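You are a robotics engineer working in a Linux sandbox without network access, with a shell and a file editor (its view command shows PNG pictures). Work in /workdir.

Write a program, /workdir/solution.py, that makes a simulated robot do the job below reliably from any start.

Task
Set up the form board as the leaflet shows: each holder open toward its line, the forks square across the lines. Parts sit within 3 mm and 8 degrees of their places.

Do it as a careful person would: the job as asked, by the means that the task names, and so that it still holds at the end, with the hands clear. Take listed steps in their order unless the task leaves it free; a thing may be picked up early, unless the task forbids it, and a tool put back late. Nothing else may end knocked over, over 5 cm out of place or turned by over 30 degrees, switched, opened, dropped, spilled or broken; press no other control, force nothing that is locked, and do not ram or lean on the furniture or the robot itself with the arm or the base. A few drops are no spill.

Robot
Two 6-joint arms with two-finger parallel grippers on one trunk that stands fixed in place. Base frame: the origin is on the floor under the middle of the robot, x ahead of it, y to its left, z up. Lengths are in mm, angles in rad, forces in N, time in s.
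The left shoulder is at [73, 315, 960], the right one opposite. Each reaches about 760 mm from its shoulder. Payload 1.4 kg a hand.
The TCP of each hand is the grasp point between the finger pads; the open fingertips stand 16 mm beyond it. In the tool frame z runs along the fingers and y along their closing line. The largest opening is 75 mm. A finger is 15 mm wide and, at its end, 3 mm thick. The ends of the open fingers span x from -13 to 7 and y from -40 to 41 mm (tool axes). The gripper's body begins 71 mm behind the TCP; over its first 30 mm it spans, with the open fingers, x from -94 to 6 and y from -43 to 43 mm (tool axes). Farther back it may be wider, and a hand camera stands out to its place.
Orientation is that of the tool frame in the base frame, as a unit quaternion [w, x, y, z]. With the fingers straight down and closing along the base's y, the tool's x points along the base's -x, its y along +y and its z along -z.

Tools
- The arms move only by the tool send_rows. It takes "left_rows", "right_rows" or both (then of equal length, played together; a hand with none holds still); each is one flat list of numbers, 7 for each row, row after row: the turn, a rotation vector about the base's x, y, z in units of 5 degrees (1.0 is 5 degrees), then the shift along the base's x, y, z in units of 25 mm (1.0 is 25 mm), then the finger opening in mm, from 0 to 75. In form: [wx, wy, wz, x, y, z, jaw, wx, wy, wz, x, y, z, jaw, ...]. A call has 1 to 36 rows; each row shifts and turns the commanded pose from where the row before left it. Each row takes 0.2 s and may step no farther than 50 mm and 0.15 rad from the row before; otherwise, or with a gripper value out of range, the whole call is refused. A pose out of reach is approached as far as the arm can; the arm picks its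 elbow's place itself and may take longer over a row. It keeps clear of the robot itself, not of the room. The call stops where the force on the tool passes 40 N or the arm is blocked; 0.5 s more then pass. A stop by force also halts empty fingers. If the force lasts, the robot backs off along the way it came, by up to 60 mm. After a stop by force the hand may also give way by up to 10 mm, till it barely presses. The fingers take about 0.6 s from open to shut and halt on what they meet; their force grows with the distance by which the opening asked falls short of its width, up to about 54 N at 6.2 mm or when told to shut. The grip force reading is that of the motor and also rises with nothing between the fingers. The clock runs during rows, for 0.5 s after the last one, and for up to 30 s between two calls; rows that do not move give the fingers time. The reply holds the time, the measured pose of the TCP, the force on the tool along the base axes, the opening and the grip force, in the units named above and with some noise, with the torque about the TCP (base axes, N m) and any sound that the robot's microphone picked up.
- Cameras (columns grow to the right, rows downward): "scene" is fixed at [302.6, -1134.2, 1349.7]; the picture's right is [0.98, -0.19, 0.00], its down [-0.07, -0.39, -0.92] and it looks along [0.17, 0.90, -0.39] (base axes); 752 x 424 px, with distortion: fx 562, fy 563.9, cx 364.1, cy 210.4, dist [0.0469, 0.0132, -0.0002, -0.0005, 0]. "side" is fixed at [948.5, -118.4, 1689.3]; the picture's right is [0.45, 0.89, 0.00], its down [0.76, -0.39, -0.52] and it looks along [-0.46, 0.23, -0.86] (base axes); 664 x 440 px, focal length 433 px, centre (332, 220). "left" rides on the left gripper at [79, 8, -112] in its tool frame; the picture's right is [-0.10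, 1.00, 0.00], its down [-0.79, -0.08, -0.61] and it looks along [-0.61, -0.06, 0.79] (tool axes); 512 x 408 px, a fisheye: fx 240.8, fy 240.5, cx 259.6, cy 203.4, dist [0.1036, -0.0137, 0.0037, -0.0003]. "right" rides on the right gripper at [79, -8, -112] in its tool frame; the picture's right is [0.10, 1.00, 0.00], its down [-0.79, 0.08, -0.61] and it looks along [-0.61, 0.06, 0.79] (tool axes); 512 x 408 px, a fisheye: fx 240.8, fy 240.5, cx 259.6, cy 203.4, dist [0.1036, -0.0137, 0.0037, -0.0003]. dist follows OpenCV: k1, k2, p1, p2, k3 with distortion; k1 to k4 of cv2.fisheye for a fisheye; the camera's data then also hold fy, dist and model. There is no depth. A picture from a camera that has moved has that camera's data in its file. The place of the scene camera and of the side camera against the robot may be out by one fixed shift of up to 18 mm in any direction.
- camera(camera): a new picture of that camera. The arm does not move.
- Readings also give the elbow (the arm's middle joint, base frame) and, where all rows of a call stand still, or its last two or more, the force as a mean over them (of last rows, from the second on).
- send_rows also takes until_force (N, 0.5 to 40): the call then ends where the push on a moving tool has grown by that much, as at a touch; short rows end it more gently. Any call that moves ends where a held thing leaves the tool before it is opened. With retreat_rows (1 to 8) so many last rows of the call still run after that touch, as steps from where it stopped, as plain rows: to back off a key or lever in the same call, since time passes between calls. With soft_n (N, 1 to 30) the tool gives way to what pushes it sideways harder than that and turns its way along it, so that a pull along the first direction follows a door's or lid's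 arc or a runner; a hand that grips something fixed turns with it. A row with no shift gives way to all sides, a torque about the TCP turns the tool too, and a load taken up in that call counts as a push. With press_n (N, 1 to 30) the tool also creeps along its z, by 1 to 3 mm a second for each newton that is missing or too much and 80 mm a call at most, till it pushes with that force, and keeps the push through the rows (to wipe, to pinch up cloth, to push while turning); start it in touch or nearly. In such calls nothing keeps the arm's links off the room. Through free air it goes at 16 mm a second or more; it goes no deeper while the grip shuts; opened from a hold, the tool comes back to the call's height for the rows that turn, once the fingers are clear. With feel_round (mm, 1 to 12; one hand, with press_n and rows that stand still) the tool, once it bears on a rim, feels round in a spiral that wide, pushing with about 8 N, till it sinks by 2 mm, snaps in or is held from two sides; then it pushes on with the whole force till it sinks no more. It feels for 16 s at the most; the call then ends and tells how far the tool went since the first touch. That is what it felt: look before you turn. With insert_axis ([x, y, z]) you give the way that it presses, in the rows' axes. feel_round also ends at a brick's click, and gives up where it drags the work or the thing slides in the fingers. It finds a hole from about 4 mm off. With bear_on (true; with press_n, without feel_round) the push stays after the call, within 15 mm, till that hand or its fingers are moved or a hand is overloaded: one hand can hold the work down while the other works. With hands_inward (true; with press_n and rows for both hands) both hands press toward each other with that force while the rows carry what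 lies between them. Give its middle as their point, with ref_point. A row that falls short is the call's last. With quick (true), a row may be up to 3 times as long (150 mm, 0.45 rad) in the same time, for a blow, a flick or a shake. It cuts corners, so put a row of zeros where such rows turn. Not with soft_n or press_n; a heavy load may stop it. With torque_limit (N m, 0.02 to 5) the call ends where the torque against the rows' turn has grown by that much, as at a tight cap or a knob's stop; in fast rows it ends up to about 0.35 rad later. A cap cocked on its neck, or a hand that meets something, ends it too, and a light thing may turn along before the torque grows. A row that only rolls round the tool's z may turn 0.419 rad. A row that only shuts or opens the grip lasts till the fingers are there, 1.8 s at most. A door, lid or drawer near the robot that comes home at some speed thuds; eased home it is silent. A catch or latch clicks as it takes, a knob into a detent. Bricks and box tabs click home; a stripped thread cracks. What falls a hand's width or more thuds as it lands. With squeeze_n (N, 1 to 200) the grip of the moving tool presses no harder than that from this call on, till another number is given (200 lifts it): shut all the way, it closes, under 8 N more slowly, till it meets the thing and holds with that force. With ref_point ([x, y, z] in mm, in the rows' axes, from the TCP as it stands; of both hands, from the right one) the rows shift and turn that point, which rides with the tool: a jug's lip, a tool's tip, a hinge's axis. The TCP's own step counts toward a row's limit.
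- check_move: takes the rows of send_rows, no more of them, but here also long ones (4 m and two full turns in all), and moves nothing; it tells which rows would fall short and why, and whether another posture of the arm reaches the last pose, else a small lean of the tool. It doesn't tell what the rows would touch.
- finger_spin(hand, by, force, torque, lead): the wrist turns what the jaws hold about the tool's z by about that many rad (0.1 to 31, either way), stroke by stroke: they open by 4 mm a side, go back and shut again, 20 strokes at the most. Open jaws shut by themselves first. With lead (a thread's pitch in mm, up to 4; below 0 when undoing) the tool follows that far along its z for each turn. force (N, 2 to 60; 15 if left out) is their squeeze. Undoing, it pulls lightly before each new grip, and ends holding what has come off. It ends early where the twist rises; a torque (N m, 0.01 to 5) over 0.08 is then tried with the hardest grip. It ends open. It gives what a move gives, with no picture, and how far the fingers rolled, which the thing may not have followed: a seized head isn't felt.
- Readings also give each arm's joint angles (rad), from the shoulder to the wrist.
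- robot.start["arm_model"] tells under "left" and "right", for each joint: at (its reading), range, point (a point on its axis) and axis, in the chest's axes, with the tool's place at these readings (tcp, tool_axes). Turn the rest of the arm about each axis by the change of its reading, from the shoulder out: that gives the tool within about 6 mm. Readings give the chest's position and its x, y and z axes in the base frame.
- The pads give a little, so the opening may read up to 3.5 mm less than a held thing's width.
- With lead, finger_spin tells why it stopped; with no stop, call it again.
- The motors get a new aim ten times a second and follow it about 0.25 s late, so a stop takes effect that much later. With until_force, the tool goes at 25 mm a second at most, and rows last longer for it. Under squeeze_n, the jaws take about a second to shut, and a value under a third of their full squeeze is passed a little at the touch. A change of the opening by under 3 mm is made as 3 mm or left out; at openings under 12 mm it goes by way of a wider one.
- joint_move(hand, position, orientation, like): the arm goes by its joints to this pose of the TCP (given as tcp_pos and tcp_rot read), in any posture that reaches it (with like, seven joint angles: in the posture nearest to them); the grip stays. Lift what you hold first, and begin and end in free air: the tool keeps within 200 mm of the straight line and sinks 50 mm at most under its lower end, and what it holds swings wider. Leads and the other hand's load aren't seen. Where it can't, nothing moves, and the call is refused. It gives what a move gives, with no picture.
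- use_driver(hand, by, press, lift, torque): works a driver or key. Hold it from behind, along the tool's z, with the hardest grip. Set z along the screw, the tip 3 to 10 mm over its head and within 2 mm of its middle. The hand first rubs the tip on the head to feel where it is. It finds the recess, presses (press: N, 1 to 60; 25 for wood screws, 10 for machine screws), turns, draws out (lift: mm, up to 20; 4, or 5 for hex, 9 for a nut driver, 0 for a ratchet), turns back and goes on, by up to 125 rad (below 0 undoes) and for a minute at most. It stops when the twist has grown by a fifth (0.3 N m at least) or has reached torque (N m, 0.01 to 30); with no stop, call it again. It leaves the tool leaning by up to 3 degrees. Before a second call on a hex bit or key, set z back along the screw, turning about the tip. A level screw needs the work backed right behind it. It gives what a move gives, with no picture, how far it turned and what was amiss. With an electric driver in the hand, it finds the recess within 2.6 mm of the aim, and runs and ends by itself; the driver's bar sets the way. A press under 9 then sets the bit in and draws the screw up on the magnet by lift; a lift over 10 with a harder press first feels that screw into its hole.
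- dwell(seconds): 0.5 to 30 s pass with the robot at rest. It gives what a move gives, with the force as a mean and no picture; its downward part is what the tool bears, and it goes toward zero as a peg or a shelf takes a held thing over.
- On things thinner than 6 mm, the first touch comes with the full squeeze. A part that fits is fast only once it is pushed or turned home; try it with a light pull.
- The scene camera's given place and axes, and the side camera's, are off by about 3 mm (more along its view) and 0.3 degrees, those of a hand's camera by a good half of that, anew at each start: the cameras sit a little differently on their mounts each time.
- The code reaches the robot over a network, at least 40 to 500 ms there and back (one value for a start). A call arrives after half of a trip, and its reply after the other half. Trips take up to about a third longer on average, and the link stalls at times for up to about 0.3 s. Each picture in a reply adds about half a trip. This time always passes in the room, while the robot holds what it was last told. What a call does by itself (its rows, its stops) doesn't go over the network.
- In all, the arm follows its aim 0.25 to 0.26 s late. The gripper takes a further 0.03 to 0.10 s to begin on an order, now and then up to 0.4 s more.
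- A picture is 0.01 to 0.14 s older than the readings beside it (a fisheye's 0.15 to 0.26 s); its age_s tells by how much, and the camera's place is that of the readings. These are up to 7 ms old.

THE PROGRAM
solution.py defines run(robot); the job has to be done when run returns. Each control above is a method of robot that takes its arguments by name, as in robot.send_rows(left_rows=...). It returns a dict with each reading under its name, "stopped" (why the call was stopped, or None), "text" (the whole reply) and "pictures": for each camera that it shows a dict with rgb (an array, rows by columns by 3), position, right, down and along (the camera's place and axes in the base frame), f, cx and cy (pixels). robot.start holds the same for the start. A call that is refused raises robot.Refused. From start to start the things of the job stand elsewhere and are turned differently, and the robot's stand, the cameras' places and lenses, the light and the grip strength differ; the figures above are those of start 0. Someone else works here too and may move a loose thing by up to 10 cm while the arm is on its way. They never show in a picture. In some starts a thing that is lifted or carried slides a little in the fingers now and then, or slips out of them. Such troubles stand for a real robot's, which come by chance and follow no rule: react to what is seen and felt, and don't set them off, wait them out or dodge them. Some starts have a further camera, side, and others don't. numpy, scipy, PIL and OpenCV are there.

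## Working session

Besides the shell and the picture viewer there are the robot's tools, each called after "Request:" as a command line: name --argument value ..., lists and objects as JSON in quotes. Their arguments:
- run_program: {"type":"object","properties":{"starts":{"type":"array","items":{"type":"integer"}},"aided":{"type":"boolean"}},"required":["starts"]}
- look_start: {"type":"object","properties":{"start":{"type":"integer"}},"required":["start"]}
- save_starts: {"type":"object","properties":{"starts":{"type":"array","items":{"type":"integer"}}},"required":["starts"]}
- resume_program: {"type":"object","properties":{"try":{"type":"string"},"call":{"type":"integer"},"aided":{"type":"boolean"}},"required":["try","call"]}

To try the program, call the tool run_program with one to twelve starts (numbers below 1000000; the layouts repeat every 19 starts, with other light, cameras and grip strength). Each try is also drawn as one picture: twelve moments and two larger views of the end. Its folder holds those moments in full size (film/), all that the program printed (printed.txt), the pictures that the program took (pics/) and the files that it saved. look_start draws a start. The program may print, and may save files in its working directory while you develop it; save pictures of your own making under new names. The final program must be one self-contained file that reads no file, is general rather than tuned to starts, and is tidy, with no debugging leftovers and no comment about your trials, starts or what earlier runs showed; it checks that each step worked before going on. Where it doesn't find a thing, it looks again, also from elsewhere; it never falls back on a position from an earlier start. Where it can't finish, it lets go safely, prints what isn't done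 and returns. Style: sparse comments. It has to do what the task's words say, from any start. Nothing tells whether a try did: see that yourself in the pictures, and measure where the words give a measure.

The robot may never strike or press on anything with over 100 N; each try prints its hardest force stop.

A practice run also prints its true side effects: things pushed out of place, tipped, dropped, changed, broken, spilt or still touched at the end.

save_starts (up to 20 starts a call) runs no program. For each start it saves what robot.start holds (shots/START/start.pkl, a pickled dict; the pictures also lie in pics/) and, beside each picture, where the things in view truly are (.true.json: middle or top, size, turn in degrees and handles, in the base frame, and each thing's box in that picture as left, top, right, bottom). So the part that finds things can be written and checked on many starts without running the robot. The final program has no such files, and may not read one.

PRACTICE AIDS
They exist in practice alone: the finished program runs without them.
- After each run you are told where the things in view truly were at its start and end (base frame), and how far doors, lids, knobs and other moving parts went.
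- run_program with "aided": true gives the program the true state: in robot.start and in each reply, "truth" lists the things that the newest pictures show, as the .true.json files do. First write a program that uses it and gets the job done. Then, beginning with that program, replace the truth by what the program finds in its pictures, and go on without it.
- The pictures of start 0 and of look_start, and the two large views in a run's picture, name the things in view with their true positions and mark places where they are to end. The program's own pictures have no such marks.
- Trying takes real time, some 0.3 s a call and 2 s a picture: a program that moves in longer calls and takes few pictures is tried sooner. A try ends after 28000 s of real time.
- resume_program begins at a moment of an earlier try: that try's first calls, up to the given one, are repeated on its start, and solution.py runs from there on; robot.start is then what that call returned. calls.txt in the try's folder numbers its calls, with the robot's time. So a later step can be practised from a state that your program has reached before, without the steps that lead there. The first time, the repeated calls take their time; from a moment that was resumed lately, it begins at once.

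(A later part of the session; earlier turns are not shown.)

```bash
cd /workdir && cat src/50_finding* src/60_workplace*
```

```text
# ---------------------------------------------------------------- what the pixels speak for

# hue, its leeway, and the least saturation
HUES = {"red": (1, 9, 0.44), "orange": (23, 8, 0.44), "yellow": (51, 10, 0.44), "green": (126, 13, 0.33), "blue": (230, 16, 0.44)}


def ramp(x, a, b):
    return np.clip((x - a) / (b - a), 0, 1)


def disc(r):
    return cv2.getStructuringElement(cv2.MORPH_ELLIPSE, (2 * r + 1, 2 * r + 1))


def shrunk(mask, r):
    return cv2.erode(mask.astype(np.uint8), disc(r)) > 0


class Evidence:
    """Per pixel, from -100 to 100, how much it speaks for each colour being there instead of the bare station."""

    def __init__(self, view, solids, balls):
        lens, eye = view.lens, view.T[:3, 3].astype(np.float32)
        rays = (lens.grid[::2, ::2] @ view.T[:3, :3].T).astype(np.float32)
        hits = np.array([s.hit(eye, rays) for s in solids])
        far = np.minimum(hits.min(0), FAR)
        tag = np.where(far < FAR, np.array([s.tag for s in solids])[hits.argmin(0)], "")
        for ball in balls - eye:
            covered = (rays @ ball > np.sqrt(max(ball @ ball - 65 ** 2, 1))) & (far > norm(ball))
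            far[covered], tag[covered] = norm(ball), "arm"
        P = eye + rays * far[..., None]
        slack = int(np.clip(1.5 + 1.5 * np.sqrt(np.trace(view.doubt(carry(view.T, 250 * UP))[3:, 3:])), 2, 6))
        inside = lens.inside(np.stack(np.meshgrid(*map(np.arange, lens.size)), -1))
        free = inside & (view.hand == FAR)
        bench = lens.full((tag == "bench") & (P[..., 2] > TABLE - 1) & (np.abs(P[..., :2] - (120, 0)) < (320, 675)).all(-1))
        top = ((tag == "board") | (tag == "rack")) & (P[..., 2] > -0.1)
        ink = sample(INK, (P[..., :2] + INK_ORIGIN)[..., ::-1]) < slack * far / lens.focal[0]
        self.bench, top = shrunk(bench & free, slack), shrunk(lens.full(top) & free, slack)
        self.plain, self.printed = top & ~lens.full(ink), top & lens.full(ink)
        self.open = lens.full(np.isin(tag, ("bench", "board", "rack", ""))) & free
        self.front = np.where(inside, np.minimum(lens.full(far), view.hand), 0).astype(np.uint16)

        whites = view.arm.whites or [np.full(3, view.white)]
        hue, saturation, value = cv2.split(cv2.cvtColor(view.rgb / np.median(whites, 0).astype(np.float32), cv2.COLOR_RGB2HSV))
        lit = ramp(value, 0.03, 0.09)
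        member = {c: ramp(saturation, s, s + 0.16) * ramp(np.abs((hue - h + 180) % 360 - 180), w + 6, w) for c, (h, w, s) in HUES.items()}
        maps = {c: lit * (2 * m - 1) for c, m in member.items()}
        maps["mat"] = ramp(saturation, 0.14, 0.24) * ramp(np.abs(hue - 162), 28, 18) * lit
        neutral = np.maximum(ramp(saturation, 0.25, 0.13), ramp(saturation * value, 0.05, 0.025))
        shade, wide_shade = (1 - value / (cv2.morphologyEx(value, cv2.MORPH_CLOSE, np.ones((n, n))) + 0.01) for n in (17, 49))

        def against_ground(could_be, on_top, on_ink=0.0):
            sure = np.where(self.bench, 1, np.where(self.plain, on_top, on_ink * top))
            return could_be * (1 + sure) - 1

        maps["white"] = against_ground(neutral * np.maximum(ramp(value, 0.14, 0.3), ~self.bench), 0)
        maps["white or shadow"] = against_ground(neutral * ramp(value, 0.14, 0.3), 0.9 * ramp(wide_shade, 0.07, 0.2) - 0.2)
        maps["black"] = against_ground(neutral * ramp(value, 0.38, 0.24), 1, 0.6)
        maps["steel"] = against_ground(np.maximum(neutral * (0.7 + 0.3 * ramp(value, 0.1, 0.2)), 0.6 * ramp(value, 0.25, 0.15)),
                                       1.7 * ramp(shade, 0.08, 0.26) - 0.7)
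        maps["bore"] = 2 * ramp(shade, 0.15, 0.45) * ramp(value, 0.6, 0.4) - 1
        self.maps = {c: (100 * m).astype(np.int8) for c, m in maps.items()}

    def hints(self, colour):
        return self.maps["white or shadow" if colour == "white" else colour]

    def cover(self, view, model, T):
        """Leaves out what a held part hides."""
        hidden = np.zeros(self.front.shape, np.uint8)
        cv2.fillConvexPoly(hidden, cv2.convexHull(view.project(carry(T, model.hull)).astype(np.int32)), 1)
        hidden = ~shrunk(hidden == 0, 6)
        self.front[hidden], self.open[hidden] = 0, False


class Patch:
    """A straightened cut-out of a picture round a point, on which poses of one part are scored."""

    def __init__(self, view, centre, radius, colour, things):
        self.view, self.colour, self.model = view, colour, MODELS[colour]
        self.eye, evidence = view.T[:3, 3], view.evidence
        to = centre - self.eye
        self.frame = pose(align(view.T[:3, 2], unit(to)) @ view.T[:3, :3], self.eye)
        self.focal = min(1.1 * view.lens.focal[0], 1.3 * norm(to))
        self.half = int(self.focal * radius / norm(to)) + 2
        xy = np.moveaxis(np.mgrid[-self.half:self.half + 1, -self.half:self.half + 1][::-1], 0, -1) / self.focal
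        local = unit(np.dstack([xy, np.ones(xy.shape[:2])]))
        rays = local @ self.frame[:3, :3].T
        uv = view.lens.project(rays @ view.T[:3, :3]).astype(np.float32)

        def cut(image, how=cv2.INTER_LINEAR):
            return cv2.remap(image.astype(np.float32), uv, None, how)

        front, taken = cut(evidence.front, cv2.INTER_NEAREST), np.zeros(xy.shape[:2], bool)
        for model, T in things:
            near = norm(np.cross(rays, carry(T, model.middle) - self.eye)) < model.radius
            if near.any():
                there = depth(model.solids, carry(inv(T), self.eye), rays[near] @ T[:3, :3])
                front[near] = np.minimum(front[near], there)
                taken[near] |= np.isfinite(there) & (model is self.model or colour in ("white", "black"))
        front[[0, -1]] = front[:, [0, -1]] = 0
        self.front = (cv2.erode(front, np.ones((2, 2))) * local[..., 2] + 2.5).astype(np.float32).ravel()
        taken = ~shrunk(~taken, 2)
        maps = np.array([cut(evidence.maps[c]) / 100 for c in (colour, "steel", "bore")])
        maps = np.where(taken, np.minimum(maps, 0), maps)
        beside_colour = ramp(cv2.dilate(maps[0], disc(2)), 0, 0.6)
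        if colour in HUES:
            # the steel mirrors the part's colour
            maps[1] = np.maximum(maps[1], beside_colour * (1.1 - 0.5 * maps[0]) - 1)

        self.image = view.rgb
        image = np.log(cut(self.image) + 40)
        if colour == "white":
            image, own = 1.6 * image - 1.3 * cv2.GaussianBlur(image, (0, 0), 2.5), 1 - cut(evidence.printed)
        else:
            own = cut(evidence.bench | evidence.plain) * (0.5 if colour in HUES else 1)
            own = np.maximum(own, beside_colour)
        gx, gy = (cv2.Sobel(image, cv2.CV_32F, *d) / 8 for d in ((1, 0), (0, 1)))
        field = np.dstack([(gy * gy - gx * gx).mean(2), -2 * (gx * gy).mean(2)])
        size = np.sqrt(norm(field)) + 1e-6
        weight = ramp(size, 0.006, 0.04) * (size / cv2.dilate(size, np.ones((3, 3)))) ** 1.5
        field *= (weight * (0.3 + 0.7 * own) * ~taken / size ** 2)[..., None]
        self.maps = [np.ravel([cv2.GaussianBlur(m, (0, 0), s) for m in maps]) for s in (0.5, 1.3)]
        self.fields = [(cv2.GaussianBlur(field, (0, 0), s) * gain).reshape(-1, 2) for s, gain in ((0.7, 1.2), (1.8, 1.7))]
        self.worth = min((240 / norm(to)) ** 2, 1.3)

    def measure(self, T, coarse=0):
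        """Per pose: the evidence inside the outline, that of the edges, and how much of the part is in sight."""
        t, side = self.model.templates, 2 * self.half + 1
        M = (inv(self.frame) @ T).astype(np.float32)
        R, p = np.swapaxes(M[:, :3, :3], 1, 2), M[:, None, :3, 3]
        k = (-(R @ (M[:, :3, :3] @ self.model.middle + M[:, :3, 3])[..., None])[..., 0] @ SIGHTS.T).argmax(1)

        def place(P):
            X = P @ R + p
            xy = X[..., :2] / np.maximum(X[..., 2:], 1)
            at = np.clip(xy * np.float32(self.focal) + np.float32(self.half + 0.5), 0, side - 1).astype(np.int32)
            index = at[..., 1] * side + at[..., 0]
            return xy, index, X[..., 2] < self.front[index]

        _, index, seen = place(t.spots[k])
        area = t.areas[k] * seen
        inside = (area * self.maps[coarse][index + t.tags[k] * side * side]).sum(1)
        xy, index, seen = place(t.points[k])
        along = t.along[k] @ R
        dx, dy = (along[..., i] - along[..., 2] * xy[..., i] for i in (0, 1))
        length, field = np.hypot(dx, dy) + 1e-9, self.fields[coarse][index]
        match = np.maximum((field[..., 0] * (dx * dx - dy * dy) + field[..., 1] * 2 * dx * dy) / length, 0)
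        edges = ((match - 0.2 * length) * seen * t.weights[k]).sum(1)
        return inside * self.model.boost[0], edges * self.model.boost[1], area.sum(1) / t.areas[k].sum(1)


def match(patches, T, coarse=0):
    total = sum(p.worth * (inside + 0.6 * edges) for p in patches for inside, edges, _ in [p.measure(T, coarse)])
    return total / sum(p.worth for p in patches)


# ---------------------------------------------------------------- fitting a part's pose

def support_gap(model, T, solids):
    """How far the part is above what could bear it; below zero it is sunk in."""
    P = carry(T, model.few_points)
    gap = distance(solids, P)
    sunk = (gap < 0) & (P[..., 2] > -17) & (model.few_points[:, 2] < -0.5)
    if sunk.any():
        gap[sunk] = np.maximum(gap[sunk], 6 - HOLES.query(P[sunk][:, :2], distance_upper_bound=20)[0])
    return gap.min(-1)


def moved_about(T, centre, step):
    """Poses turned about a point of theirs and shifted, both in the outer frame's axes."""
    R, at = rot(step[..., :3]) @ T[..., :3, :3], carry(T, centre) + step[..., 3:]
    return pose(R, at - R @ centre)


def climb(score, T, centre, spread, random, counts, coarse_rounds, brood=14):
    """Improves the best poses by shrinking random steps; score takes poses and whether the search is still coarse."""
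    value = score(T, 1)
    for k, count in enumerate(counts):
        T = T[np.argsort(-value)[:count]]
        steps = random.normal(size=(len(T), brood + 2 * k, 6)) * spread * 0.75 ** k
        steps *= random.random(steps.shape) < 0.6
        steps[:, 0] = 0
        tried = moved_about(T[:, None], centre, steps)
        values = score(tried.reshape(-1, 4, 4), int(k < coarse_rounds)).reshape(len(T), -1)
        T, value = tried[np.arange(len(T)), values.argmax(1)], values.max(1)
    order = np.argsort(-value)
    return T[order], value[order]


def distinct(model, T, count):
    kept = [0]
    for k in range(1, len(T)):
        if len(kept) < count and model.apart(T[kept], T[k])[1].min() > 0.45:
            kept.append(k)
    return kept


def edge_pulls(patch, T, reach):
    """Least-squares rows that pull the part's edges onto the picture's, for a step as in moved_about."""
    view, model = patch.view, patch.model
    edge = model.outline(carry(inv(T), patch.eye))
    X = carry(inv(patch.frame) @ T, edge.points)
    at = np.clip(X[:, :2] / X[:, 2:] * patch.focal + patch.half + 0.5, 0, 2 * patch.half).astype(int)
    seen = X[:, 2] < patch.front[at @ (1, 2 * patch.half + 1)] - 1
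    W, along = carry(T, edge.points[seen]), edge.along[seen] @ T[:3, :3].T
    uv = view.project(W)
    tangent = view.project(W + along) - uv
    n = unit(tangent)[:, ::-1] * (1, -1)
    steps = np.arange(-reach - 1, reach + 1.1, 0.5)
    profile = sample(patch.image, uv[:, None] + steps[:, None] * n[:, None])
    slope = norm(profile[:, 2:] - profile[:, :-2])
    offset, height, _ = peak(slope * np.exp(-0.3 * (steps[1:-1] / reach) ** 2), steps[1:-1])
    good = height > 4
    weight = (ramp(height, 2, 14) * np.sqrt(np.minimum(norm(tangent) / 4, 1)) * (0.6 + 0.4 * edge.rim[seen]))[good]
    W, uv, n, offset = W[good], uv[good], n[good], offset[good]
    slopes = np.stack([((view.project(W + 0.01 * d) - uv) * n).sum(1) / 0.01 for d in np.eye(3)], 1)
    rows = np.c_[np.cross(W - carry(T, model.centre), slopes), slopes, offset]
    return rows * (weight / 0.6 / (1 + (offset / (0.5 * reach)) ** 2))[:, None]


def polish(patches, T, prior, pulls=None):
    """Fits the edges to below a pixel. prior is the covariance of T; pulls gives further rows for a pose."""
    model, start, root = patches[0].model, T, np.linalg.inv(np.linalg.cholesky(prior))
    for reach in (2.5, 2, 2, 1.5, 1.5):
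        gone = np.r_[rotvec(T[:3, :3] @ start[:3, :3].T), carry(T, model.centre) - carry(start, model.centre)]
        rows = [np.c_[root, -root @ gone]] + ([pulls(T)] if pulls else [])
        for patch in patches:
            reduced = np.linalg.qr(np.vstack([edge_pulls(patch, T, reach), np.zeros((7, 7))]), mode="r")[:6]
            centre = carry(T, model.centre)
            sight = np.r_[0, 0, 0, unit(centre - patch.eye)] * 0.012 * norm(centre - patch.eye)
            noise = np.diag([1e-4] * 3 + [0.02] * 3) + np.outer(sight, sight)
            if patch is not patches[-1]:
                noise += patch.view.doubt(centre) + patches[-1].view.doubt(centre)
            rows.append(np.linalg.solve(np.linalg.cholesky(np.eye(6) + reduced[:, :6] @ noise @ reduced[:, :6].T), reduced))
        A = np.vstack(rows)
        covariance = np.linalg.inv(A[:, :6].T @ A[:, :6])
        T = moved_about(T, model.centre, covariance @ A[:, :6].T @ A[:, 6])
    return T, covariance


def hole_of(model, T):
    """The pose in which the part would sit if its pins are in holes now, else None."""
    tips = carry(T, model.pins - PIN_LENGTH * UP)
    gap, k = HOLES.query(tips[:, :2])
    if gap.max() > 5 or tips[:, 2].max() > -5 or T[2, 2] < 0.95 or len(set(k)) < len(k):
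        return None
    holes = HOLE_MARKS[k] * (1, 1, 0)
    way = holes[1] - holes[0] if len(k) > 1 else T[:3, 0]
    return pose(rot(UP * np.arctan2(way[1], way[0])), holes.mean(0))


def resting_pulls(model, solids):
    """Rows for polish that keep a part on what bears it, or in its holes."""
    def pulls(T):
        seat, lever = hole_of(model, T), T[:3, 3] - carry(T, model.centre)
        rows, lean = [], np.cross(T[:3, 2], UP)
        if seat is not None:
            rows += [np.r_[np.cross(lever, d), d, d @ (seat - T)[:3, 3]] / s for d, s in zip(np.eye(3), (0.5, 0.5, 3))]
        else:
            gap = support_gap(model, T, solids)
            rows.append(np.r_[0, 0, 0, UP, -gap] / (0.7 + 0.25 * gap ** 2))
        if seat is not None or T[2, 2] > np.cos(0.14):
            spread = 0.008 if seat is not None else 0.006 + 2 * lean @ lean
            rows += [np.r_[d, 0, 0, 0, d @ lean] / spread for d in np.eye(3)[:2]]
        return np.array(rows)
    return pulls


def seeds_near(model, centre, random, count=1500):
    R = Rotation.random(count, random_state=random).as_matrix()
    R[::5] = rot(UP * random.uniform(0, 2 * PI, (len(R[::5]), 1)))
    scatter = 7 if model in (POST, NEST) else 4
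    seeds = [pose(R, centre + random.normal(size=(count, 3)) * scatter - R @ model.centre)]
    if len(model.pins) == 1:
        yaws = rot(UP * np.arange(0, PI, 0.15 if model.symmetry else 9)[:, None])
        seeds += [pose(yaws, (*HOLES.data[k], 0)) for k in HOLES.query_ball_point(centre[:2], 25)]
    return np.concatenate(seeds + [T[None] for _, T in PLACES if norm(T[:2, 3] - centre[:2]) < 25])


def blobs(view, colour):
    """Rays through the middles of the patches of a colour, and how far the station lies behind them."""
    hints = view.evidence.hints(colour)
    mask = cv2.morphologyEx(((hints > 25) & view.evidence.open).astype(np.uint8), cv2.MORPH_CLOSE, disc(1))
    count, labels, _, middles = cv2.connectedComponentsWithStats(cv2.morphologyEx(mask, cv2.MORPH_OPEN, disc(1)))
    pixels = np.bincount(labels[hints > 62], minlength=count)
    rays, eye = view.rays(middles[1:]), view.T[:3, 3]
    reach = eye[2] / np.maximum(-rays[:, 2], 1e-3)
    area = pixels[1:] * (reach / view.lens.focal[0]) ** 2
    keep = (reach < 520) & (area > (50 if colour == "black" else 110)) & (area < 9000)
    return rays[keep], reach[keep]

# ---------------------------------------------------------------- getting about and looking

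class Unfinished(Exception):
    pass


class Workplace:
    """The arms and what is known of the bench."""

    def __init__(self, robot):
        self.robot = robot
        self.arms = [Arm(robot, "right"), Arm(robot, "left")]
        self.arms[0].partner, self.arms[1].partner = self.arms[::-1]
        self.parts, self.views, self.failed_poses, self.leaflet, self.hold = [], [], [], None, None
        self.solids, self.station, self.grounds = [], None, {}
        self.random, self.numbers = np.random.default_rng(1), itertools.count()

    def set_station(self):
        arm = self.arms[0]
        self.solids = [BENCH] + STATION + [SHOULDER_PLATE.moved(arm.root(arm.x) @ shift(-arm.root_in_base))]
        self.solids += [] if self.leaflet is None else [LEAFLET.moved(self.leaflet)]
        self.station = Ground([([s], np.eye(4)) for s in self.solids])
        self.grounds = {}

    def things(self, without=None):
        return [(p.model, p.T) for p in self.parts if p is not without and p.T is not None]

    def ground(self, without=None):
        things = self.things(without)
        key = b"".join(T.tobytes() for _, T in things)
        if key not in self.grounds:
            self.grounds = dict(list(self.grounds.items())[-1:])
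            self.grounds[key] = Ground([(m.solids, T) for m, T in things], self.station)
        return self.grounds[key]

    def room(self, arm, q, ground, jaw, load=None, other=None):
        """The least room that the arm has in postures q, with a load given as points in the tool's frame."""
        tool, links = arm.links(q)
        near = finger_points(jaw) if load is None else np.vstack([finger_points(jaw), load])
        room = np.minimum(ground.room(carry(tool, near)).min(-1), ground.room(carry(tool, BODY_POINTS)).min(-1) - 4)
        room = np.minimum(room, ground.link_room(links[..., 5:, :]).min(-1))
        bulk = arm.bulk(q)
        if self.leaflet is None:
            room = np.minimum(room, LEAFLET_ZONE.distance(bulk).min(-1) - 45)
        there = arm.partner.bulk(arm.partner.q if other is None else other)
        return np.minimum(room, norm(bulk[..., None, :] - there).min((-1, -2)) - 105)

    def parked(self, arm):
        return inverse(arm.side, pose(rot(UP * 0.9 * arm.side) @ rot((0, -0.25, 0)) @ FINGERS_DOWN, (200, 260 * arm.side, 40)))

    def postures(self, arm, count, heights=(95, 230)):
        """Random postures with the hand over the bench, fingers roughly down."""
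        u = self.random.uniform
        n = 6 * count
        yaw, reach = u(-1.5, 1.5, n), np.sqrt(u(140 ** 2, 560 ** 2, n))
        R = rot(UP * yaw[:, None]) @ rot(np.c_[u(-0.5, 0.5, n), u(-0.8, 0.35, n), np.zeros(n)])
        R = R @ rot(UP * u(-1.8, 1.8, (n, 1))) @ FINGERS_DOWN
        p = arm.root(arm.x)[:3, 3] * (1, 1, 0) + np.c_[reach * np.cos(yaw), reach * np.sin(yaw), u(*heights, n)]
        q = arm.solve(pose(R, p), rough=True)
        return q[(joint_room(q) > 0.12) & (p[:, 0] > (-150 if self.hold else -260))][:count]

    def load(self, arm):
        if self.hold and self.hold.arm is arm:
            return carry(self.hold.H, self.hold.part.model.few_points)

    def route(self, arm, goal, jaw):
        """Postures that lead to the goal through free air, or None."""
        if not np.isfinite(goal).all():
            return None
        ground, load, jaw = self.ground(), self.load(arm), max(jaw, arm.width)
        ends = np.array([arm.q, goal])
        tools, need = arm.links(ends)[0], self.room(arm, ends, ground, jaw, load) - 1

        def free(q):
            from_ends = norm(arm.links(q)[0][:, None, :3, 3] - tools[:, :3, 3])
            return self.room(arm, q, ground, jaw, load) >= np.minimum((need + 0.1 * from_ends).min(1), 14)

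        @functools.cache
        def passable(a, b):
            q = np.linspace(nodes[a], nodes[b], int(np.abs(nodes[b] - nodes[a]).max() / 0.025) + 2)
            return free(q[::6]).all() and free(q).all()

        nodes = ends
        if passable(0, 1):
            return [goal]
        lifted = arm.solve(shift(UP * np.array([30, 70, 120])[:, None, None]) @ tools, rough=True)
        near = ends + self.random.normal(size=(60, 2, 6)) * (0.2, 0.3, 0.3, 0.3, 0.3, 0.3)
        via = np.vstack([*lifted, *near, self.postures(arm, 150, (110, 300))])
        via = via[joint_room(via) > 0.03]
        nodes = np.vstack([ends, via[free(via)]])
        length = 0.25 + norm((nodes[:, None] - nodes) * (1, 1, 1, 0.6, 0.5, 0.3)) ** 1.2
        for _ in range(500):
            onward, path = dijkstra(length, indices=1, return_predecessors=True)[1], [0]
            while onward[path[-1]] >= 0:
                path.append(onward[path[-1]])
            blocked = next((leg for leg in zip(path, path[1:]) if not passable(*leg)), None)
            if blocked is None:
                return list(nodes[path[1:]]) or None
            length[blocked] = length[blocked[::-1]] = np.inf

    def go(self, arm, goal, jaw):
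        """Moves an arm to a posture, the other arm out of the way first."""
        self.park(arm.partner)
        stops = self.route(arm, goal, jaw)
        if stops is not None:
            arm.travel(stops, jaw=jaw)
        return np.abs(arm.q - goal).max() < 0.08

    def park(self, arm):
        if np.abs(arm.q - self.parked(arm)).max() > 0.1:
            stops = self.route(arm, self.parked(arm), arm.jaw)
            if stops is None:
                raise Unfinished(f"the {arm.name} arm has no free way back")
            arm.travel(stops)

    def picture(self, arm, reply=None):
        view = arm.look(self.things(), self.hold and (self.hold.part.model, self.hold.H), reply)
        view.balls, view.number = arm.partner.bulk(arm.partner.q), next(self.numbers)
        self.log_view(view)  #dev
        if view.sure and not self.hold:
            self.views = self.views[-44:] + [view]
        return view

    def look(self, arm):
        return self.picture(arm)

    def find_board(self):
        """Finds the board in a start picture, or else from postures high over the bench."""
        tries = [(arm, None) for arm in self.arms]
        tries += [(arm, (r, yaw)) for arm in self.arms for r in (300, 380) for yaw in (0.8, 0.4, 1.1)]
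        for arm, where in tries:
            if where:
                other = arm.partner
                other.travel([self.parked(other)])
                R = rot(-UP * arm.side * where[1])
                arm.travel([inverse(arm.side, pose(R @ rot((0, -0.2, 0)) @ FINGERS_DOWN, R @ (where[0], 0, 20)))])
            if self.picture(arm, None if where else self.robot.start).placed:
                arm.partner.adopt(arm)
                return self.set_station()
        raise Unfinished("the board was not found")

    def sight(self, arm, cameras, P, ground):
        """How well each camera pose shows each point, from 0 to 1."""
        X = carry(inv(cameras), P)
        uv, reach = arm.lens.project(X), norm(X)
        at = np.clip(uv.astype(int), 0, arm.lens.size - 1)
        rays = unit(cameras[:, None, :3, 3] - P)
        seen = arm.lens.inside(uv, 25) & arm.open_view[at[..., 1], at[..., 0]] & ground.in_sight(P, rays)
        return seen * np.minimum((270 / reach) ** 2, 1) * np.clip(rays[..., 2] * 2.2 - 0.45, 0, 1)

    def viewpoints(self, arm, count=500, heights=(95, 230)):
        q = self.postures(arm, count, heights)
        q = q[self.room(arm, q, self.ground(), 75, other=self.parked(arm.partner)) > 19]
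        return q, arm.links(q)[0] @ arm.mount(arm.x)

    def go_and_look(self, arm, q, worth):
        """Looks from the best posture that can be reached."""
        detour = (np.abs(q - arm.q) * (1, 1, 1, 0.7, 0.7, 0.5)).max(1)
        for k in np.argsort(-worth / (1 + 0.25 * detour))[:6]:
            if worth[k] > 0 and self.go(arm, q[k], 75):
                return self.look(arm)

    def survey(self, P, need, least=3.0, most=12, until=lambda: False):
        """Takes pictures till the points have been seen as well as needed, as far as they can be."""
        need, eyes = need * np.ones(len(P)), []
        for arm in sorted(self.arms, key=lambda a: -np.abs(a.q - self.parked(a)).max()):
            mine = arm.side * (P[:, 1] - (self.arms[0].root(self.arms[0].x)[1, 3] + 300)) > -60
            for _ in range(most):
                q, cameras = self.viewpoints(arm)
                if len(arm.fixes) < 2:
                    worth = self.sight(arm, cameras, HOLE_MARKS + (0, 0, 5), self.ground()).sum(1) * least
                else:
                    worth = np.minimum(self.sight(arm, cameras, P[mine], self.ground()), np.minimum(need[mine], 0.7)).sum(1)
                if not len(q) or worth.max() < least or until():
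                    break
                novelty = np.min([ramp(norm(cameras[:, :3, 3] - eye), -50, 130) for eye in eyes] + [np.ones(len(q))], axis=0)
                view = self.go_and_look(arm, q, worth * novelty)
                if view and view.sure:
                    eyes.append(view.T[:3, 3])
                    need = np.maximum(need - np.minimum(self.sight(arm, view.T[None], P, self.ground())[0], 0.7), 0)

    def bench_points(self, step=28):
        P = np.stack(np.meshgrid(np.arange(-195, 320, step), np.arange(-620, 621, step), [0.0]), -1).reshape(-1, 3)
        P[:, 2] = self.station.top(P) + 12
        reach = np.min([norm((P - a.root(a.x)[:3, 3])[:, :2]) for a in self.arms], axis=0)
        return P[(P[:, 2] < 14) & (P[:, 2] > TABLE) & (reach < 740)]
```

```bash
cd /workdir && cat src/65_lookout* src/70_planning*
```

```text
# ---------------------------------------------------------------- keeping track of the parts

Fit = collections.namedtuple("Fit", "T covariance value inside edges lead")
CLEAR_LEAD = 0.12


class Part:
    def __init__(self, colour, fit, since):
        self.colour, self.model, self.since = colour, MODELS[colour], since
        self.failures = self.relays = self.drags = 0
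        self.take(fit)

    def take(self, fit):
        self.fit, self.T = fit, fit.T

    @property
    def centre(self):
        return carry(self.T, self.model.centre)


def sits(part, colour, place):
    if part.colour != colour or part.T is None:
        return False
    lowered = shift(-UP * np.clip(part.T[2, 3], -1.5, 1.5)) @ part.T
    return np.all(np.less(part.model.apart(lowered, place), (2.3, rad(5.5))))


class Lookout(Workplace):
    def __init__(self, robot):
        super().__init__(robot)
        self.stocked, self.lost = False, {}

    def read_views(self, views):
        for view in views:
            view.evidence = Evidence(view, self.solids, view.balls)

    def find_leaflet(self):
        """Lays the leaflet's foot where no picture shows the mat, with mat round it."""
        cells = np.stack(np.meshgrid(np.arange(100, 500, 3.0), np.arange(-480, 480, 3.0), [TABLE], indexing="ij"), -1)[:, :, 0]
        mat = np.zeros(cells.shape[:2], np.float32)
        for view in self.views:
            seen = view.evidence.maps["mat"] * view.evidence.bench / np.float32(100)
            uv = view.project(cells)
            mat += sample(seen, uv) * view.lens.inside(uv) * (norm(cells - view.T[:3, 3]) < 600)
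        mat = cv2.GaussianBlur(ramp(mat, 0.3, 1), (0, 0), 1)

        def border(out):
            return np.array([(-out, y, 0) for y in np.linspace(-210, 210, 43)]
                            + [(x, s * (210 + out), 0) for s in (1, -1) for x in np.arange(0, 90, 6)])

        def score(T):
            def seen(P):
                return sample(mat, ((carry(T, P)[..., :2] - cells[0, 0, :2]) / 3)[..., ::-1]).mean(1)
            return seen(border(5)) + seen(border(16)) - 2 * seen(border(-5)) - 2 * seen(border(-25) + (10, 0, 0))

        best, spread = np.array([230, 0, 0.0]), np.array([90, 170, 0.45])
        for k in range(7):
            tried = best + self.random.uniform(-1, 1, (3000 if k else 12000, 3)) * spread * 0.45 ** k
            T = pose(rot(UP * tried[:, 2:]), tried * (1, 1, 0))
            value = score(T)
            best = tried[value.argmax()]
        if value.max() > 0.6:
            self.leaflet = T[value.argmax()]
            self.set_station()

    def best_views(self, views, centre, things, count=4):
        """The pictures that show a place best, from different sides, oldest first; the newest is preferred."""
        P = centre + 9 * np.vstack([np.eye(3), -np.eye(3)[:2], np.zeros(3)])
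        rays = unit(np.array([v.T[:3, 3] for v in views]) - centre)
        worth = np.array([self.shown(v, P, things).mean() ** 2 * min((230 / norm(v.T[:3, 3] - centre)) ** 2, 1.3) for v in views])
        chosen, least = [], 0.12 * worth.max()
        worth[-1] *= 2
        while len(chosen) < count and worth.max() > least:
            chosen.append(worth.argmax())
            worth *= np.clip(angle(rays, rays[chosen[-1]]) / 0.6, 0.3, 1)
            worth[chosen] = 0
        return [views[k] for k in sorted(chosen)]

    @staticmethod
    def shown(view, P, things=()):
        at = np.clip(np.rint(view.project(P)).astype(int), 0, view.lens.size - 1)
        return view.unhidden(P, things) & (view.evidence.front[at[..., 1], at[..., 0]] > norm(P - view.T[:3, 3]) - 3)

    def fit(self, colour, centre, views, things, guess=None, search=False, loyalty=0):
        """The pose of a part near a place: searched among all poses, or only near a guess, which loyalty favours."""
        model = MODELS[colour]
        patches = [Patch(v, centre, model.reach + 18, colour, things) for v in views]
        bearing = [s for s in self.solids if s.distance(centre) < model.radius + 25]

        def score(T, coarse=0):
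            gap = support_gap(model, T, bearing)
            unlikely = np.minimum(0.03 * np.maximum(gap - 1.5, 0), 0.4) + 0.06 * np.maximum(-gap - 1.5, 0)
            return match(patches, T, coarse) - unlikely * (0.4 if coarse else 1)

        if guess is None or search:
            T = seeds_near(model, centre, self.random)
            T, _ = climb(score, T, model.centre, np.repeat([0.3, 4], 3), self.random, (90, 50, 30, 16, 8, 5), 4)
            best = T[distinct(model, T, 3)] if guess is None else np.array([T[0], guess])
            T = np.concatenate([best[1:], best[0] @ model.lookalikes])
            T, value = climb(score, T, model.centre, np.repeat([0.12, 2.5], 3), self.random, (26, 14, 8, 6, 5, 4), 2, 24)
        else:
            T, value = climb(score, guess[None], model.centre, np.repeat([0.06, 2], 3), self.random, (1,) * 6, 2, 50)
        rivals = [k for k in distinct(model, T, 3) if value[k] > value[0] - 0.2]
        prior = np.diag(np.repeat([0.08, 4.0], 3) ** 2)
        fits = [polish(patches, T[k], prior, resting_pulls(model, bearing)) for k in rivals]
        poses = np.array([f[0] for f in fits])
        values = np.maximum(score(poses), value[rivals] - 0.03)
        best = (values if guess is None else values + loyalty * (model.apart(poses, guess)[1] < 0.3)).argmax()
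        inside, edges, seen = sum(p.worth * np.array(p.measure(fits[best][0][None]))[:, 0] for p in patches)
        lead = values[best] - np.max(np.delete(values, best), initial=values[best] - 0.25)
        return Fit(*fits[best], values[best], inside / (seen + 0.05), edges / (seen + 0.05), lead)

    def candidates(self, colour, views):
        """Places where patches of a colour in the pictures agree, with their votes."""
        found = [(v.T[:3, 3], ray, reach) for v in views for ray, reach in zip(*blobs(v, colour))]
        if not found:
            return []
        heights = np.arange(-10, {"orange": 36, "black": 14}.get(colour, 24), 3.0)
        P = np.array([eye + np.outer(reach + heights / ray[2], ray) for eye, ray, reach in found])
        above = P[..., 2] - self.station.top(P)
        votes, weight = np.zeros(P.shape[:2]), np.full(P.shape[:2], 0.3)
        for v in views:
            worth = self.shown(v, P) * np.minimum((260 / norm(P - v.T[:3, 3])) ** 2, 1)
            votes += worth * sample(cv2.blur(v.evidence.hints(colour) / np.float32(100), (5, 5)), v.project(P))
            weight += worth
        votes = votes / weight - 0.002 * np.abs(above - 18) - 2 * ((above < 2) | (above > 70))
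        best = votes.argmax(1)
        return sorted(((votes[i, k], P[i, k], found[i][0]) for i, k in enumerate(best)), key=lambda c: -c[0])

    def explained(self, P, eye):
        """Whether a known part lies on the line from the eye through the point."""
        rays = unit(P + 2.5 * np.vstack([np.eye(3), -np.eye(3)]) - eye)
        return any(np.isfinite(depth(m.solids, carry(inv(T), eye), rays @ T[:3, :3])).any()
                   for m, T in self.things() if norm(np.cross(rays[0], carry(T, m.middle) - eye)) < m.radius + 5)

    def loose(self, colour=None):
        return [p for p in self.parts if colour in (None, p.colour) and not any(sits(p, *place) for place in PLACES)]

    def missing(self, colour):
        return STOCK[colour] - sum(p.colour == colour for p in self.parts)

    def detect(self, views, colours=("red", "blue", "yellow", "green", "orange", "black", "white")):
        """Adds the parts of these colours that the pictures show and that are not known yet."""
        for colour in colours:
            tried = []
            for vote, P, eye in self.candidates(colour, views):
                surplus = self.missing(colour) <= 0
                if vote < (0.4 if surplus else 0.08) or len(tried) > 12:
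                    break
                if self.explained(P, eye) or any(norm(P - Q) < 9 for Q in tried):
                    continue
                tried.append(P)
                chosen = self.best_views(views, P, self.things())
                fit = chosen and self.fit(colour, P, chosen, self.things())
                if fit and self.believable(colour, fit) and fit.value > 0.55 * surplus:
                    self.parts.append(Part(colour, fit, views[0].number))

    def believable(self, colour, fit, part=None):
        mine = carry(fit.T, MODELS[colour].few_points)
        overlap = max((np.mean(distance(m.solids, carry(inv(T), mine)) < -1) for m, T in self.things(part)), default=0)
        least = 0.17 if colour == "white" and self.station.top(carry(fit.T, NEST.centre)) > -10 else 0.3
        return fit.value > least and fit.inside + 0.6 * fit.edges > 1.2 * least and overlap < 0.1

    def views_since(self, number):
        return [v for v in self.views if v.number >= number]

    def refit(self, part, search=False):
        views = self.views_since(part.since)
        views = views and self.best_views(views, part.centre, self.things(part))
        if views:
            loyalty = 0.15 * (hole_of(part.model, part.T) is not None)
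            part.take(self.fit(part.colour, part.centre, views, self.things(part), part.T, search, loyalty))

    def take_stock(self):
        """Reads the pictures so far: the leaflet's place, then the parts."""
        for view in self.views:
            view.arm.replace(view, self.things())
        self.read_views(self.views)
        self.find_leaflet()
        self.read_views(self.views)
        self.detect(self.views)
        for view in self.views:
            view.arm.replace(view, self.things())
        for part in self.parts:
            self.refit(part, search=part.fit.lead < CLEAR_LEAD)
        self.stocked = True

    def forget(self, part, where, since):
        self.parts.remove(part)
        self.lost[part.colour] = where, since

    def review(self, view):
        """Follows what a new picture shows to have changed."""
        for part in [p for p in self.loose() if p.T is not None and p.since <= view.number]:
            things = self.things(part)
            if norm(part.centre - view.T[:3, 3]) > 340 or self.shown(view, carry(part.T, part.model.hull), things).mean() < 0.3:
                continue
            patch = Patch(view, part.centre, part.model.reach + 4, part.colour, things)
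            inside, edges, seen = np.ravel(patch.measure(part.T[None], 1))
            if seen < 0.6 or (inside + 0.6 * edges) / seen > 0.5 * min(part.fit.value, 1):
                continue
            fit = self.fit(part.colour, part.centre, [view], things, part.T, True)
            self.log('review', part.colour, part.centre, np.array([inside, edges, seen, part.fit.value]), np.array(fit[2:]), np.array(part.model.apart(fit.T, part.T)))  #dev
            if not self.believable(part.colour, fit, part):
                if fit.inside < -0.15 or inside / seen < -0.3:
                    self.forget(part, part.centre, view.number)
            elif fit.value > inside + 0.6 * edges + 0.35 and np.any(np.greater(part.model.apart(fit.T, part.T), (5, 0.3))):
                part.take(fit)
                part.since = view.number
        self.detect([view])

    def look(self, arm):
        view = self.picture(arm)
        if self.stocked:
            self.read_views([view])
            if view.sure:
                self.review(view)
        return view

    def search(self, colour):
        """Looks for a part: round where it was last seen, then all over the bench."""
        where, since = self.lost.pop(colour, (None, 0))
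        P, known = self.bench_points(20), self.missing(colour)
        areas = [] if where is None else [P[norm((P - where)[:, :2]) < r] for r in (115, 240)]
        for area in areas + [P]:
            since = next(self.numbers) if area is P else since
            self.survey(area, 1.1, max(len(area) / 150, 2), until=lambda: self.missing(colour) < known)
            if self.missing(colour) >= known and self.views_since(since):
                self.detect(self.views_since(since), [colour])
            if self.missing(colour) < known:
                return

    def inspect(self, parts):
        """Looks at parts afresh, from more than one side."""
        if parts:
            since = next(self.numbers)
            self.survey(np.array([p.centre + (0, 0, p.model.reach) for p in parts]), 1.1, 0.25, 5)
            for part in parts:
                views = self.views_since(since)
                if part in self.parts and views and self.best_views(views, part.centre, self.things(part)):
                    part.since = since
                    self.refit(part, search=True)
                    self.log_part('inspected', part)  #dev
                    if part.fit.value < -0.02:
                        self.forget(part, part.centre, since)

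# ---------------------------------------------------------------- grasps and moves

Grasps = collections.namedtuple("Grasps", "tools widths costs")
Hold = collections.namedtuple("Hold", "arm part H")
Step = collections.namedtuple("Step", "cost part arm grasp pick opening target")
PAD_MIDDLE = np.array([1.0, 0, 6])
PAD = np.array([(x, 0, z) for z in np.arange(-11, 15.0, 2) for x in np.arange(5.5, -3 - 0.71 * (15.5 - z), -2)])
ACROSS = {"y": np.eye(3), "x": rot(UP * PI / 2), "z": rot((PI / 2, 0, 0))}
# the line on which the fingers close, the width there, where the pads' middle may be, a cost, and the least area borne
Grip = collections.namedtuple("Grip", "across width pad_places cost bearing", defaults=[0, 40])
GRIPS = {"holder": [Grip("y", 35.6, ((-9, 0, 9), [0], (12, 16))), Grip("x", 45.6, ([0], (-9, 0, 9), (7, 12)), 0.7),
                    Grip("z", 23.3, ((0, 8, 15), (-13, 13), [12]), 1.2), Grip("z", 29.3, ([-20], (-11, 11), [15]), 1.5)],
         "nest": [Grip("y", 24, ([0], [0], (12, 17, 22)))],
         "post": [Grip("y", 13, ([0], [0], (16, 24, 32, 40)))],
         "fork": [Grip("y", 13.6, ((-5, 0, 5), [0], (7, 10, 12))), Grip("x", 26.4, ([0], (-4, 0, 4), (4, 8)), 1.5),
                  Grip("x", 22, ([0], (-3, 0, 3), (26, 34, 42)), 2, 25), Grip("x", 29, ([0], [0], [56]), 5, 0)]}
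# per kind: which way of the part points down when it lies still, and about how many more moves it then needs
RESTS = {"holder": [((0, 0, -1), 1), ((0, 0.67, -0.74), 1), ((0, -0.67, -0.74), 1), ((-1, 0, 0), 2), ((0, 1, 0), 2), ((0, -1, 0), 2)],
         "nest": [((1, 0, 0), 2)], "post": [((1, 0, 0), 2)], "fork": [((0, 1, 0.05), 3), ((1, 0, -0.1), 2)]}


@functools.cache
def grasps_of(model):
    """Tool poses in the part's frame at which both pads bear on it."""
    found = []
    for across, width, points, extra, bearing in GRIPS[model.kind]:
        flips = (0, PI) if model.symmetry == 1 else (0,)
        for p, flip, pitch in itertools.product(itertools.product(*points), flips, np.arange(48) * PI / 24):
            G = pose(ACROSS[across] @ rot(UP * flip) @ rot((0, pitch, 0)) @ FINGERS_DOWN, p) @ shift(-PAD_MIDDLE)
            x, y, z = carry(inv(G), model.points).T
            behind_finger = (np.abs(y) > width / 2 + 1) & (z < 17.5) & (x < 8.5) & (x > -5 - np.minimum(15.5 - z, 60))
            if z.min() < -56 or (behind_finger.any() and model is not POST):
                continue
            pads = [carry(G, PAD + (0, s * (width / 2 - 0.8), 0)) for s in (1, -1)]
            borne = min((distance(model.solids, P) < 0) @ np.where(PAD[:, 2] > 0, 4, 1.5) for P in pads)
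            if borne >= bearing:
                found.append((G, width, extra + 50 / max(borne, 25) + 2 * behind_finger.any()))
    return Grasps(*map(np.array, zip(*found)))


@functools.cache
def rests_of(model):
    facets = ConvexHull(model.hull).equations
    best = [facets[(facets[:, :3] @ unit(down)).argmax()] for down, _ in RESTS[model.kind]]
    return [(pose(align(f[:3], -UP), -f[3] * UP), moves) for f, (_, moves) in zip(best, RESTS[model.kind])]


def spins(model, T):
    """The poses that are the same as T for this part."""
    if model.symmetry == 0 and abs(T[2, 2]) < 0.99:
        T = T @ turn(UP * np.arctan2(T[2, 1], T[2, 0]))
    return T @ turn(UP * np.linspace(0, 2 * PI, model.symmetry or 24, endpoint=False)[:, None])


def way_up(tool):
    """The steepest direction in which the open fingers can leave a part."""
    return unit(UP - tool[..., 2:3, 1] * tool[..., :3, 1])


def span(model, tools):
    """How far apart the fingers must be to pass the part."""
    return 2 * np.abs(carry(inv(tools), model.hull)[..., 1]).max(-1)


def sliding(P, heading, ground):
    """The shifts by which a part with points P slides about that way, going round what it meets."""
    ways = 3 * rot(UP * np.array(sorted(range(-7, 8), key=abs))[:, None] * PI / 12) @ heading
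    shifts, last = [np.zeros(3)], heading
    for _ in range(55):
        slid = P + shifts[-1] + ways[:, None]
        free = ((ground.top(slid + ways[:, None]) - slid[..., 2]).max(1) < 3) & (ways @ last > 0)
        free &= np.abs(ground.top(slid.mean(1)) - ground.top(P.mean(0))) < 2
        if not free.any():
            break
        last = ways[free.argmax()]
        shifts.append(shifts[-1] + last)
    return np.array(shifts[::5])


class Planner(Lookout):
    def strain(self, arm, tools, spans, ground, picking, lenient=False):
        """How awkward each tool pose is (inf if it can't be used), and the opening to use there."""
        cost, opening = np.full(len(tools), np.inf), np.zeros(len(tools))
        least = 1.5 if lenient or (self.hold and not picking) else 3
        k = np.flatnonzero((tools[:, 2, 2] < -0.3) & (np.abs(tools[:, 2, 1]) < 0.8))
        for bad_arm, bad in self.failed_poses:
            if bad_arm is arm:
                k = k[norm(untwist(inv(bad) @ tools[k]) * np.repeat([1 / 0.2, 1 / 12], 3)) > 1] if len(k) else k
        if len(k):
            q = arm.solve(shift(way_up(tools[k]) * np.array([0, 35, 75])[:, None, None]) @ tools[k], rough=True)
            slack = joint_room(q)
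            ok = slack[:2].min(0) > 0.015 * least
            k, q, slack = k[ok], q[0, ok], slack[:, ok]
        if not len(k):
            return cost, opening
        T = tools[k]
        links = arm.links(q)[1][:, 5:]
        room = np.minimum(ground.room(carry(T, BODY_POINTS)).min(1) - 3, ground.link_room(links).min(1))
        base = (0.7 * ramp(slack[:2].min(0), 0.3, 0.045) + 0.5 * (slack[2] < 0.03) + 0.04 * np.maximum(12 - room, 0) ** 2
                + 0.6 * angle(T[:, :3, 2], -UP) ** 2 + 1.5 * T[:, 2, 1] ** 2)
        k, T, base = k[room >= least], T[room >= least], base[room >= least]

        def finger_room(jaw):
            aside = np.sign(FINGERS[:, 1:2]) * (jaw[:, None, None] / 2 * T[:, None, :3, 1])
            return ground.room(carry(T, FINGERS) + aside + 3 * UP).min(1, initial=99)

        shut = finger_room(spans[k])
        for gap, extra in ((22, 0), (11, 0.8)) if picking else ((12, 0), (7, 0.5)):
            jaw = np.minimum(spans[k] + gap, 75)
            room = np.minimum(shut, finger_room(jaw))
            value = np.where(room >= least, base + extra + 0.07 * np.maximum(8 - room, 0) ** 2, np.inf)
            opening[k] = np.where(value < cost[k], jaw, opening[k])
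            cost[k] = np.minimum(value, cost[k])
        return cost, opening

    def options(self, arm, model, T, grasps, ground, picking, askew=0):
        """For each grasp on the part at T: its cost, the tool's pose and the opening. Askew, the fingers straighten the part."""
        tools = spins(model, T)[:, None] @ grasps
        if askew:
            ways = np.c_[np.cos(np.arange(12) * PI / 6), np.zeros(12), np.sin(np.arange(12) * PI / 6)]
            skews = shift(PAD_MIDDLE) @ turn(askew * ways) @ shift(-PAD_MIDDLE)
            tools = (tools @ skews[:, None, None]).reshape(-1, len(grasps), 4, 4)
        spans = np.broadcast_to(span(model, grasps) * (1 + 0.7 * askew), tools.shape[:2])
        cost, opening = (x.reshape(spans.shape) for x in self.strain(arm, tools.reshape(-1, 4, 4), spans.ravel(), ground, picking))
        best = cost.argmin(0), np.arange(len(grasps))
        return cost[best], tools[best], opening[best]

    def is_free(self, model, T, ground, gap=3):
        P = carry(T, model.few_points)
        return ground.room(P + (np.maximum(P[:, 2:], self.station.top(P)[:, None] + gap + 1) - P[:, 2:]) * UP).min() >= gap

    def waysides(self, part, ground, count):
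        """Poses in which the part could wait, each with a cost and about how many more moves it then needs."""
        model, found = part.model, []
        if len(model.pins) == 1:
            holes = SPARE_HOLES + [p[:2] for p in NEST_PLACES + POST_PLACES + FORK_PLACES] + HOLDER_HOLES
            seats = [place_pose((*h, yaw)) for h in holes for yaw in range(0, 180, 30 if model.symmetry else 180)]
        else:
            seats = [place_pose((x, y, yaw + more)) for x, y, yaw in HOLDER_PLACES.values() for more in (0, 180)]
        found = [(T, 0.0 if norm(T[:2, 3] - SPARE_HOLES).min() < 1 else 0.4, 1) for T in seats if self.is_free(model, T, ground, 6)]
        wanted, rests = len(found) + count, rests_of(model)
        for _ in range(30 * count):
            rest, moves = rests[self.random.integers(len(rests))]
            T = turn(UP * self.random.uniform(0, 2 * PI)) @ rest
            at = self.random.uniform((-170, -470, 0), (90, 470, 0))
            at[2] = self.station.top(at)
            T = shift(at - carry(T, model.centre) * (1, 1, 0)) @ T
            P = carry(T, model.few_points)
            feet = P[P[:, 2] < at[2] + 3]
            level = np.abs(self.station.top(at + 1.3 * (P - at)) - at[2]).max() < 0.5 and TABLE - 1 < at[2] < (-10 if model is NEST else 1)
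            if level and HOLES.query(feet[:, :2])[0].min() > 11 and self.is_free(model, T, ground, 12):
                found.append((T, 1.5 if T[2, 2] > 0.99 else 0.8, moves))
            if len(found) == wanted:
                break
        return found

    def picks(self, part, ground, hold=None):
        """Per arm: the grasps that can be had now, with their costs, tool poses and openings."""
        if hold:
            return {hold.arm: (inv(hold.H)[None], np.zeros(1), [None], [None])}
        grasps, found = grasps_of(part.model), {}
        for askew in (0, 0.2, 0.35, 0.5):
            for arm in self.arms:
                cost, tools, openings = self.options(arm, part.model, part.T, grasps.tools, ground, True, askew)
                k = np.flatnonzero(np.isfinite(cost))
                if len(k):
                    found[arm] = grasps.tools[k], (cost + grasps.costs)[k] + 10 * askew, tools[k], openings[k]
            if sum(len(x[1]) for x in found.values()) > 2 * (askew > 0):
                break
        return found

    def best_step(self, part, picks, target, ground):
        steps = [Step(np.inf, part, *[None] * 5)]
        for arm, (grasps, costs, tools, openings) in picks.items():
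            total = costs + self.options(arm, part.model, target, grasps, ground, False)[0]
            k = total.argmin()
            steps.append(Step(total[k], part, arm, grasps[k], tools[k], openings[k], target))
        return min(steps, key=lambda s: s.cost)

    def some(self, costs, count):
        """Indices of a few cheap entries, not all alike."""
        order = np.argsort(costs + self.random.uniform(0, 2.5, len(costs)))[:count]
        return order[np.isfinite(costs[order])]

    def relay(self, part, goal, picks, ground, count):
        """The best first step by way of a wayside."""
        model, grasps, lasts = part.model, grasps_of(part.model), {}
        few = 60 if model.symmetry else 14
        picks = {arm: tuple(np.asarray(x)[k] for x in pick) for arm, pick in picks.items() for k in [self.some(pick[1], few)]}
        for arm in self.arms:
            costs = self.options(arm, model, goal, grasps.tools, ground, False)[0] + grasps.costs
            k = self.some(costs, 2 * few)
            if len(k):
                lasts[arm] = grasps.tools[k], costs[k]
        best = Step(np.inf, part, *[None] * 5)
        for T, extra, moves in self.waysides(part, ground, count) if lasts else []:
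            if part.T is not None and np.all(np.less(model.apart(T, part.T), (15, 0.3))):
                continue
            step = self.best_step(part, picks, T, ground)
            if step.cost + extra + 3 < best.cost:
                rest = min((costs + self.options(arm, model, T, tools, ground, True)[0]).min() for arm, (tools, costs) in lasts.items())
                far = min(norm((T[:3, 3] - arm.root(arm.x)[:3, 3])[:2]) for arm in lasts)
                total = step.cost + extra + 3 + min(rest, 8 + 6 * moves + abs(far - 380) / 60)
                best = min(best, step._replace(cost=total), key=lambda s: s.cost)
        return best

    def plan(self, parts, goal, hold=None):
        """The next step towards having one of the parts at the goal, or None."""
        steps, picks = [], {}
        for part in parts:
            ground = self.ground(part)
            if self.is_free(part.model, goal, ground, 1.5):
                picks[part] = self.picks(part, ground, hold)
                steps.append(self.best_step(part, picks[part], goal, ground))
        easiest = sorted((p for p in picks if picks[p]), key=lambda p: min(x[1].min() for x in picks[p].values()) + 2 * p.failures)
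        for part, count, good in [(p, 50, 5) for p in easiest[:1]] + [(p, 250, 17) for p in easiest[:2]]:
            if min(s.cost for s in steps) > good + 2 * part.relays:
                step = self.relay(part, goal, picks[part], self.ground(part), count)
                steps.append(step._replace(cost=step.cost + 2 * part.relays))
        return min((s for s in steps if np.isfinite(s.cost)), key=lambda s: s.cost + 2 * s.part.failures, default=None)


    def graspable(self, model, T, ground):
        """Whether a part at T can be gripped without much skew."""
        return any(np.isfinite(self.options(arm, model, T, grasps_of(model).tools, ground, True, askew)[0]).any()
                   for askew in (0, 0.2) for arm in self.arms)

    def plan_drag(self, part):
        """An arm, tool poses and shifts with which a fingertip on a part's top draws it towards where it can be gripped."""
        model, ground, best = part.model, self.ground(part), (-6, None)
        P = carry(part.T, model.points)
        top = P[P[:, 2] > P[:, 2].max() - 1].mean(0)
        tilt, roll = np.mgrid[0:1.2:0.08, -1.8:1.9:0.15].reshape(2, -1, 1)
        R = rot(tilt * (0, -1, 0)) @ rot(UP * roll) @ FINGERS_DOWN
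        leanings = pose(R, np.zeros(3)) @ shift(-FINGERS[(R[:, 2] @ FINGERS.T).argmin(1)])
        for arm, heading in itertools.product(self.arms, np.arange(8) * PI / 4):
            away = (top - arm.root(arm.x)[:3, 3]) * (1, 1, 0)
            shifts = sliding(P, rot(UP * heading) @ unit(-away), ground)
            yaws = rot(UP * np.arctan2(*(away + shifts)[:, 1::-1].T)[:, None])
            tools = pose(yaws, top + shifts)[:, None] @ leanings
            costs = self.strain(arm, (shift(-4 * UP) @ tools).reshape(-1, 4, 4), np.zeros(tools.size // 16), ground, False, True)[0]
            costs = np.maximum.accumulate(costs.reshape(len(shifts), -1))
            n = np.isfinite(costs).any(1).sum()
            if n > 1:
                nearer = max(norm(away), 450) - max(norm(away + shifts[n - 1]), 450)
                cost = costs[n - 1].min() - nearer - 40 * self.graspable(model, shift(shifts[n - 1]) @ part.T, ground)
                best = min(best, (cost, (arm, tools[:n, costs[n - 1].argmin()], shifts[n - 1])), key=lambda b: b[0])
        return best[1]
```

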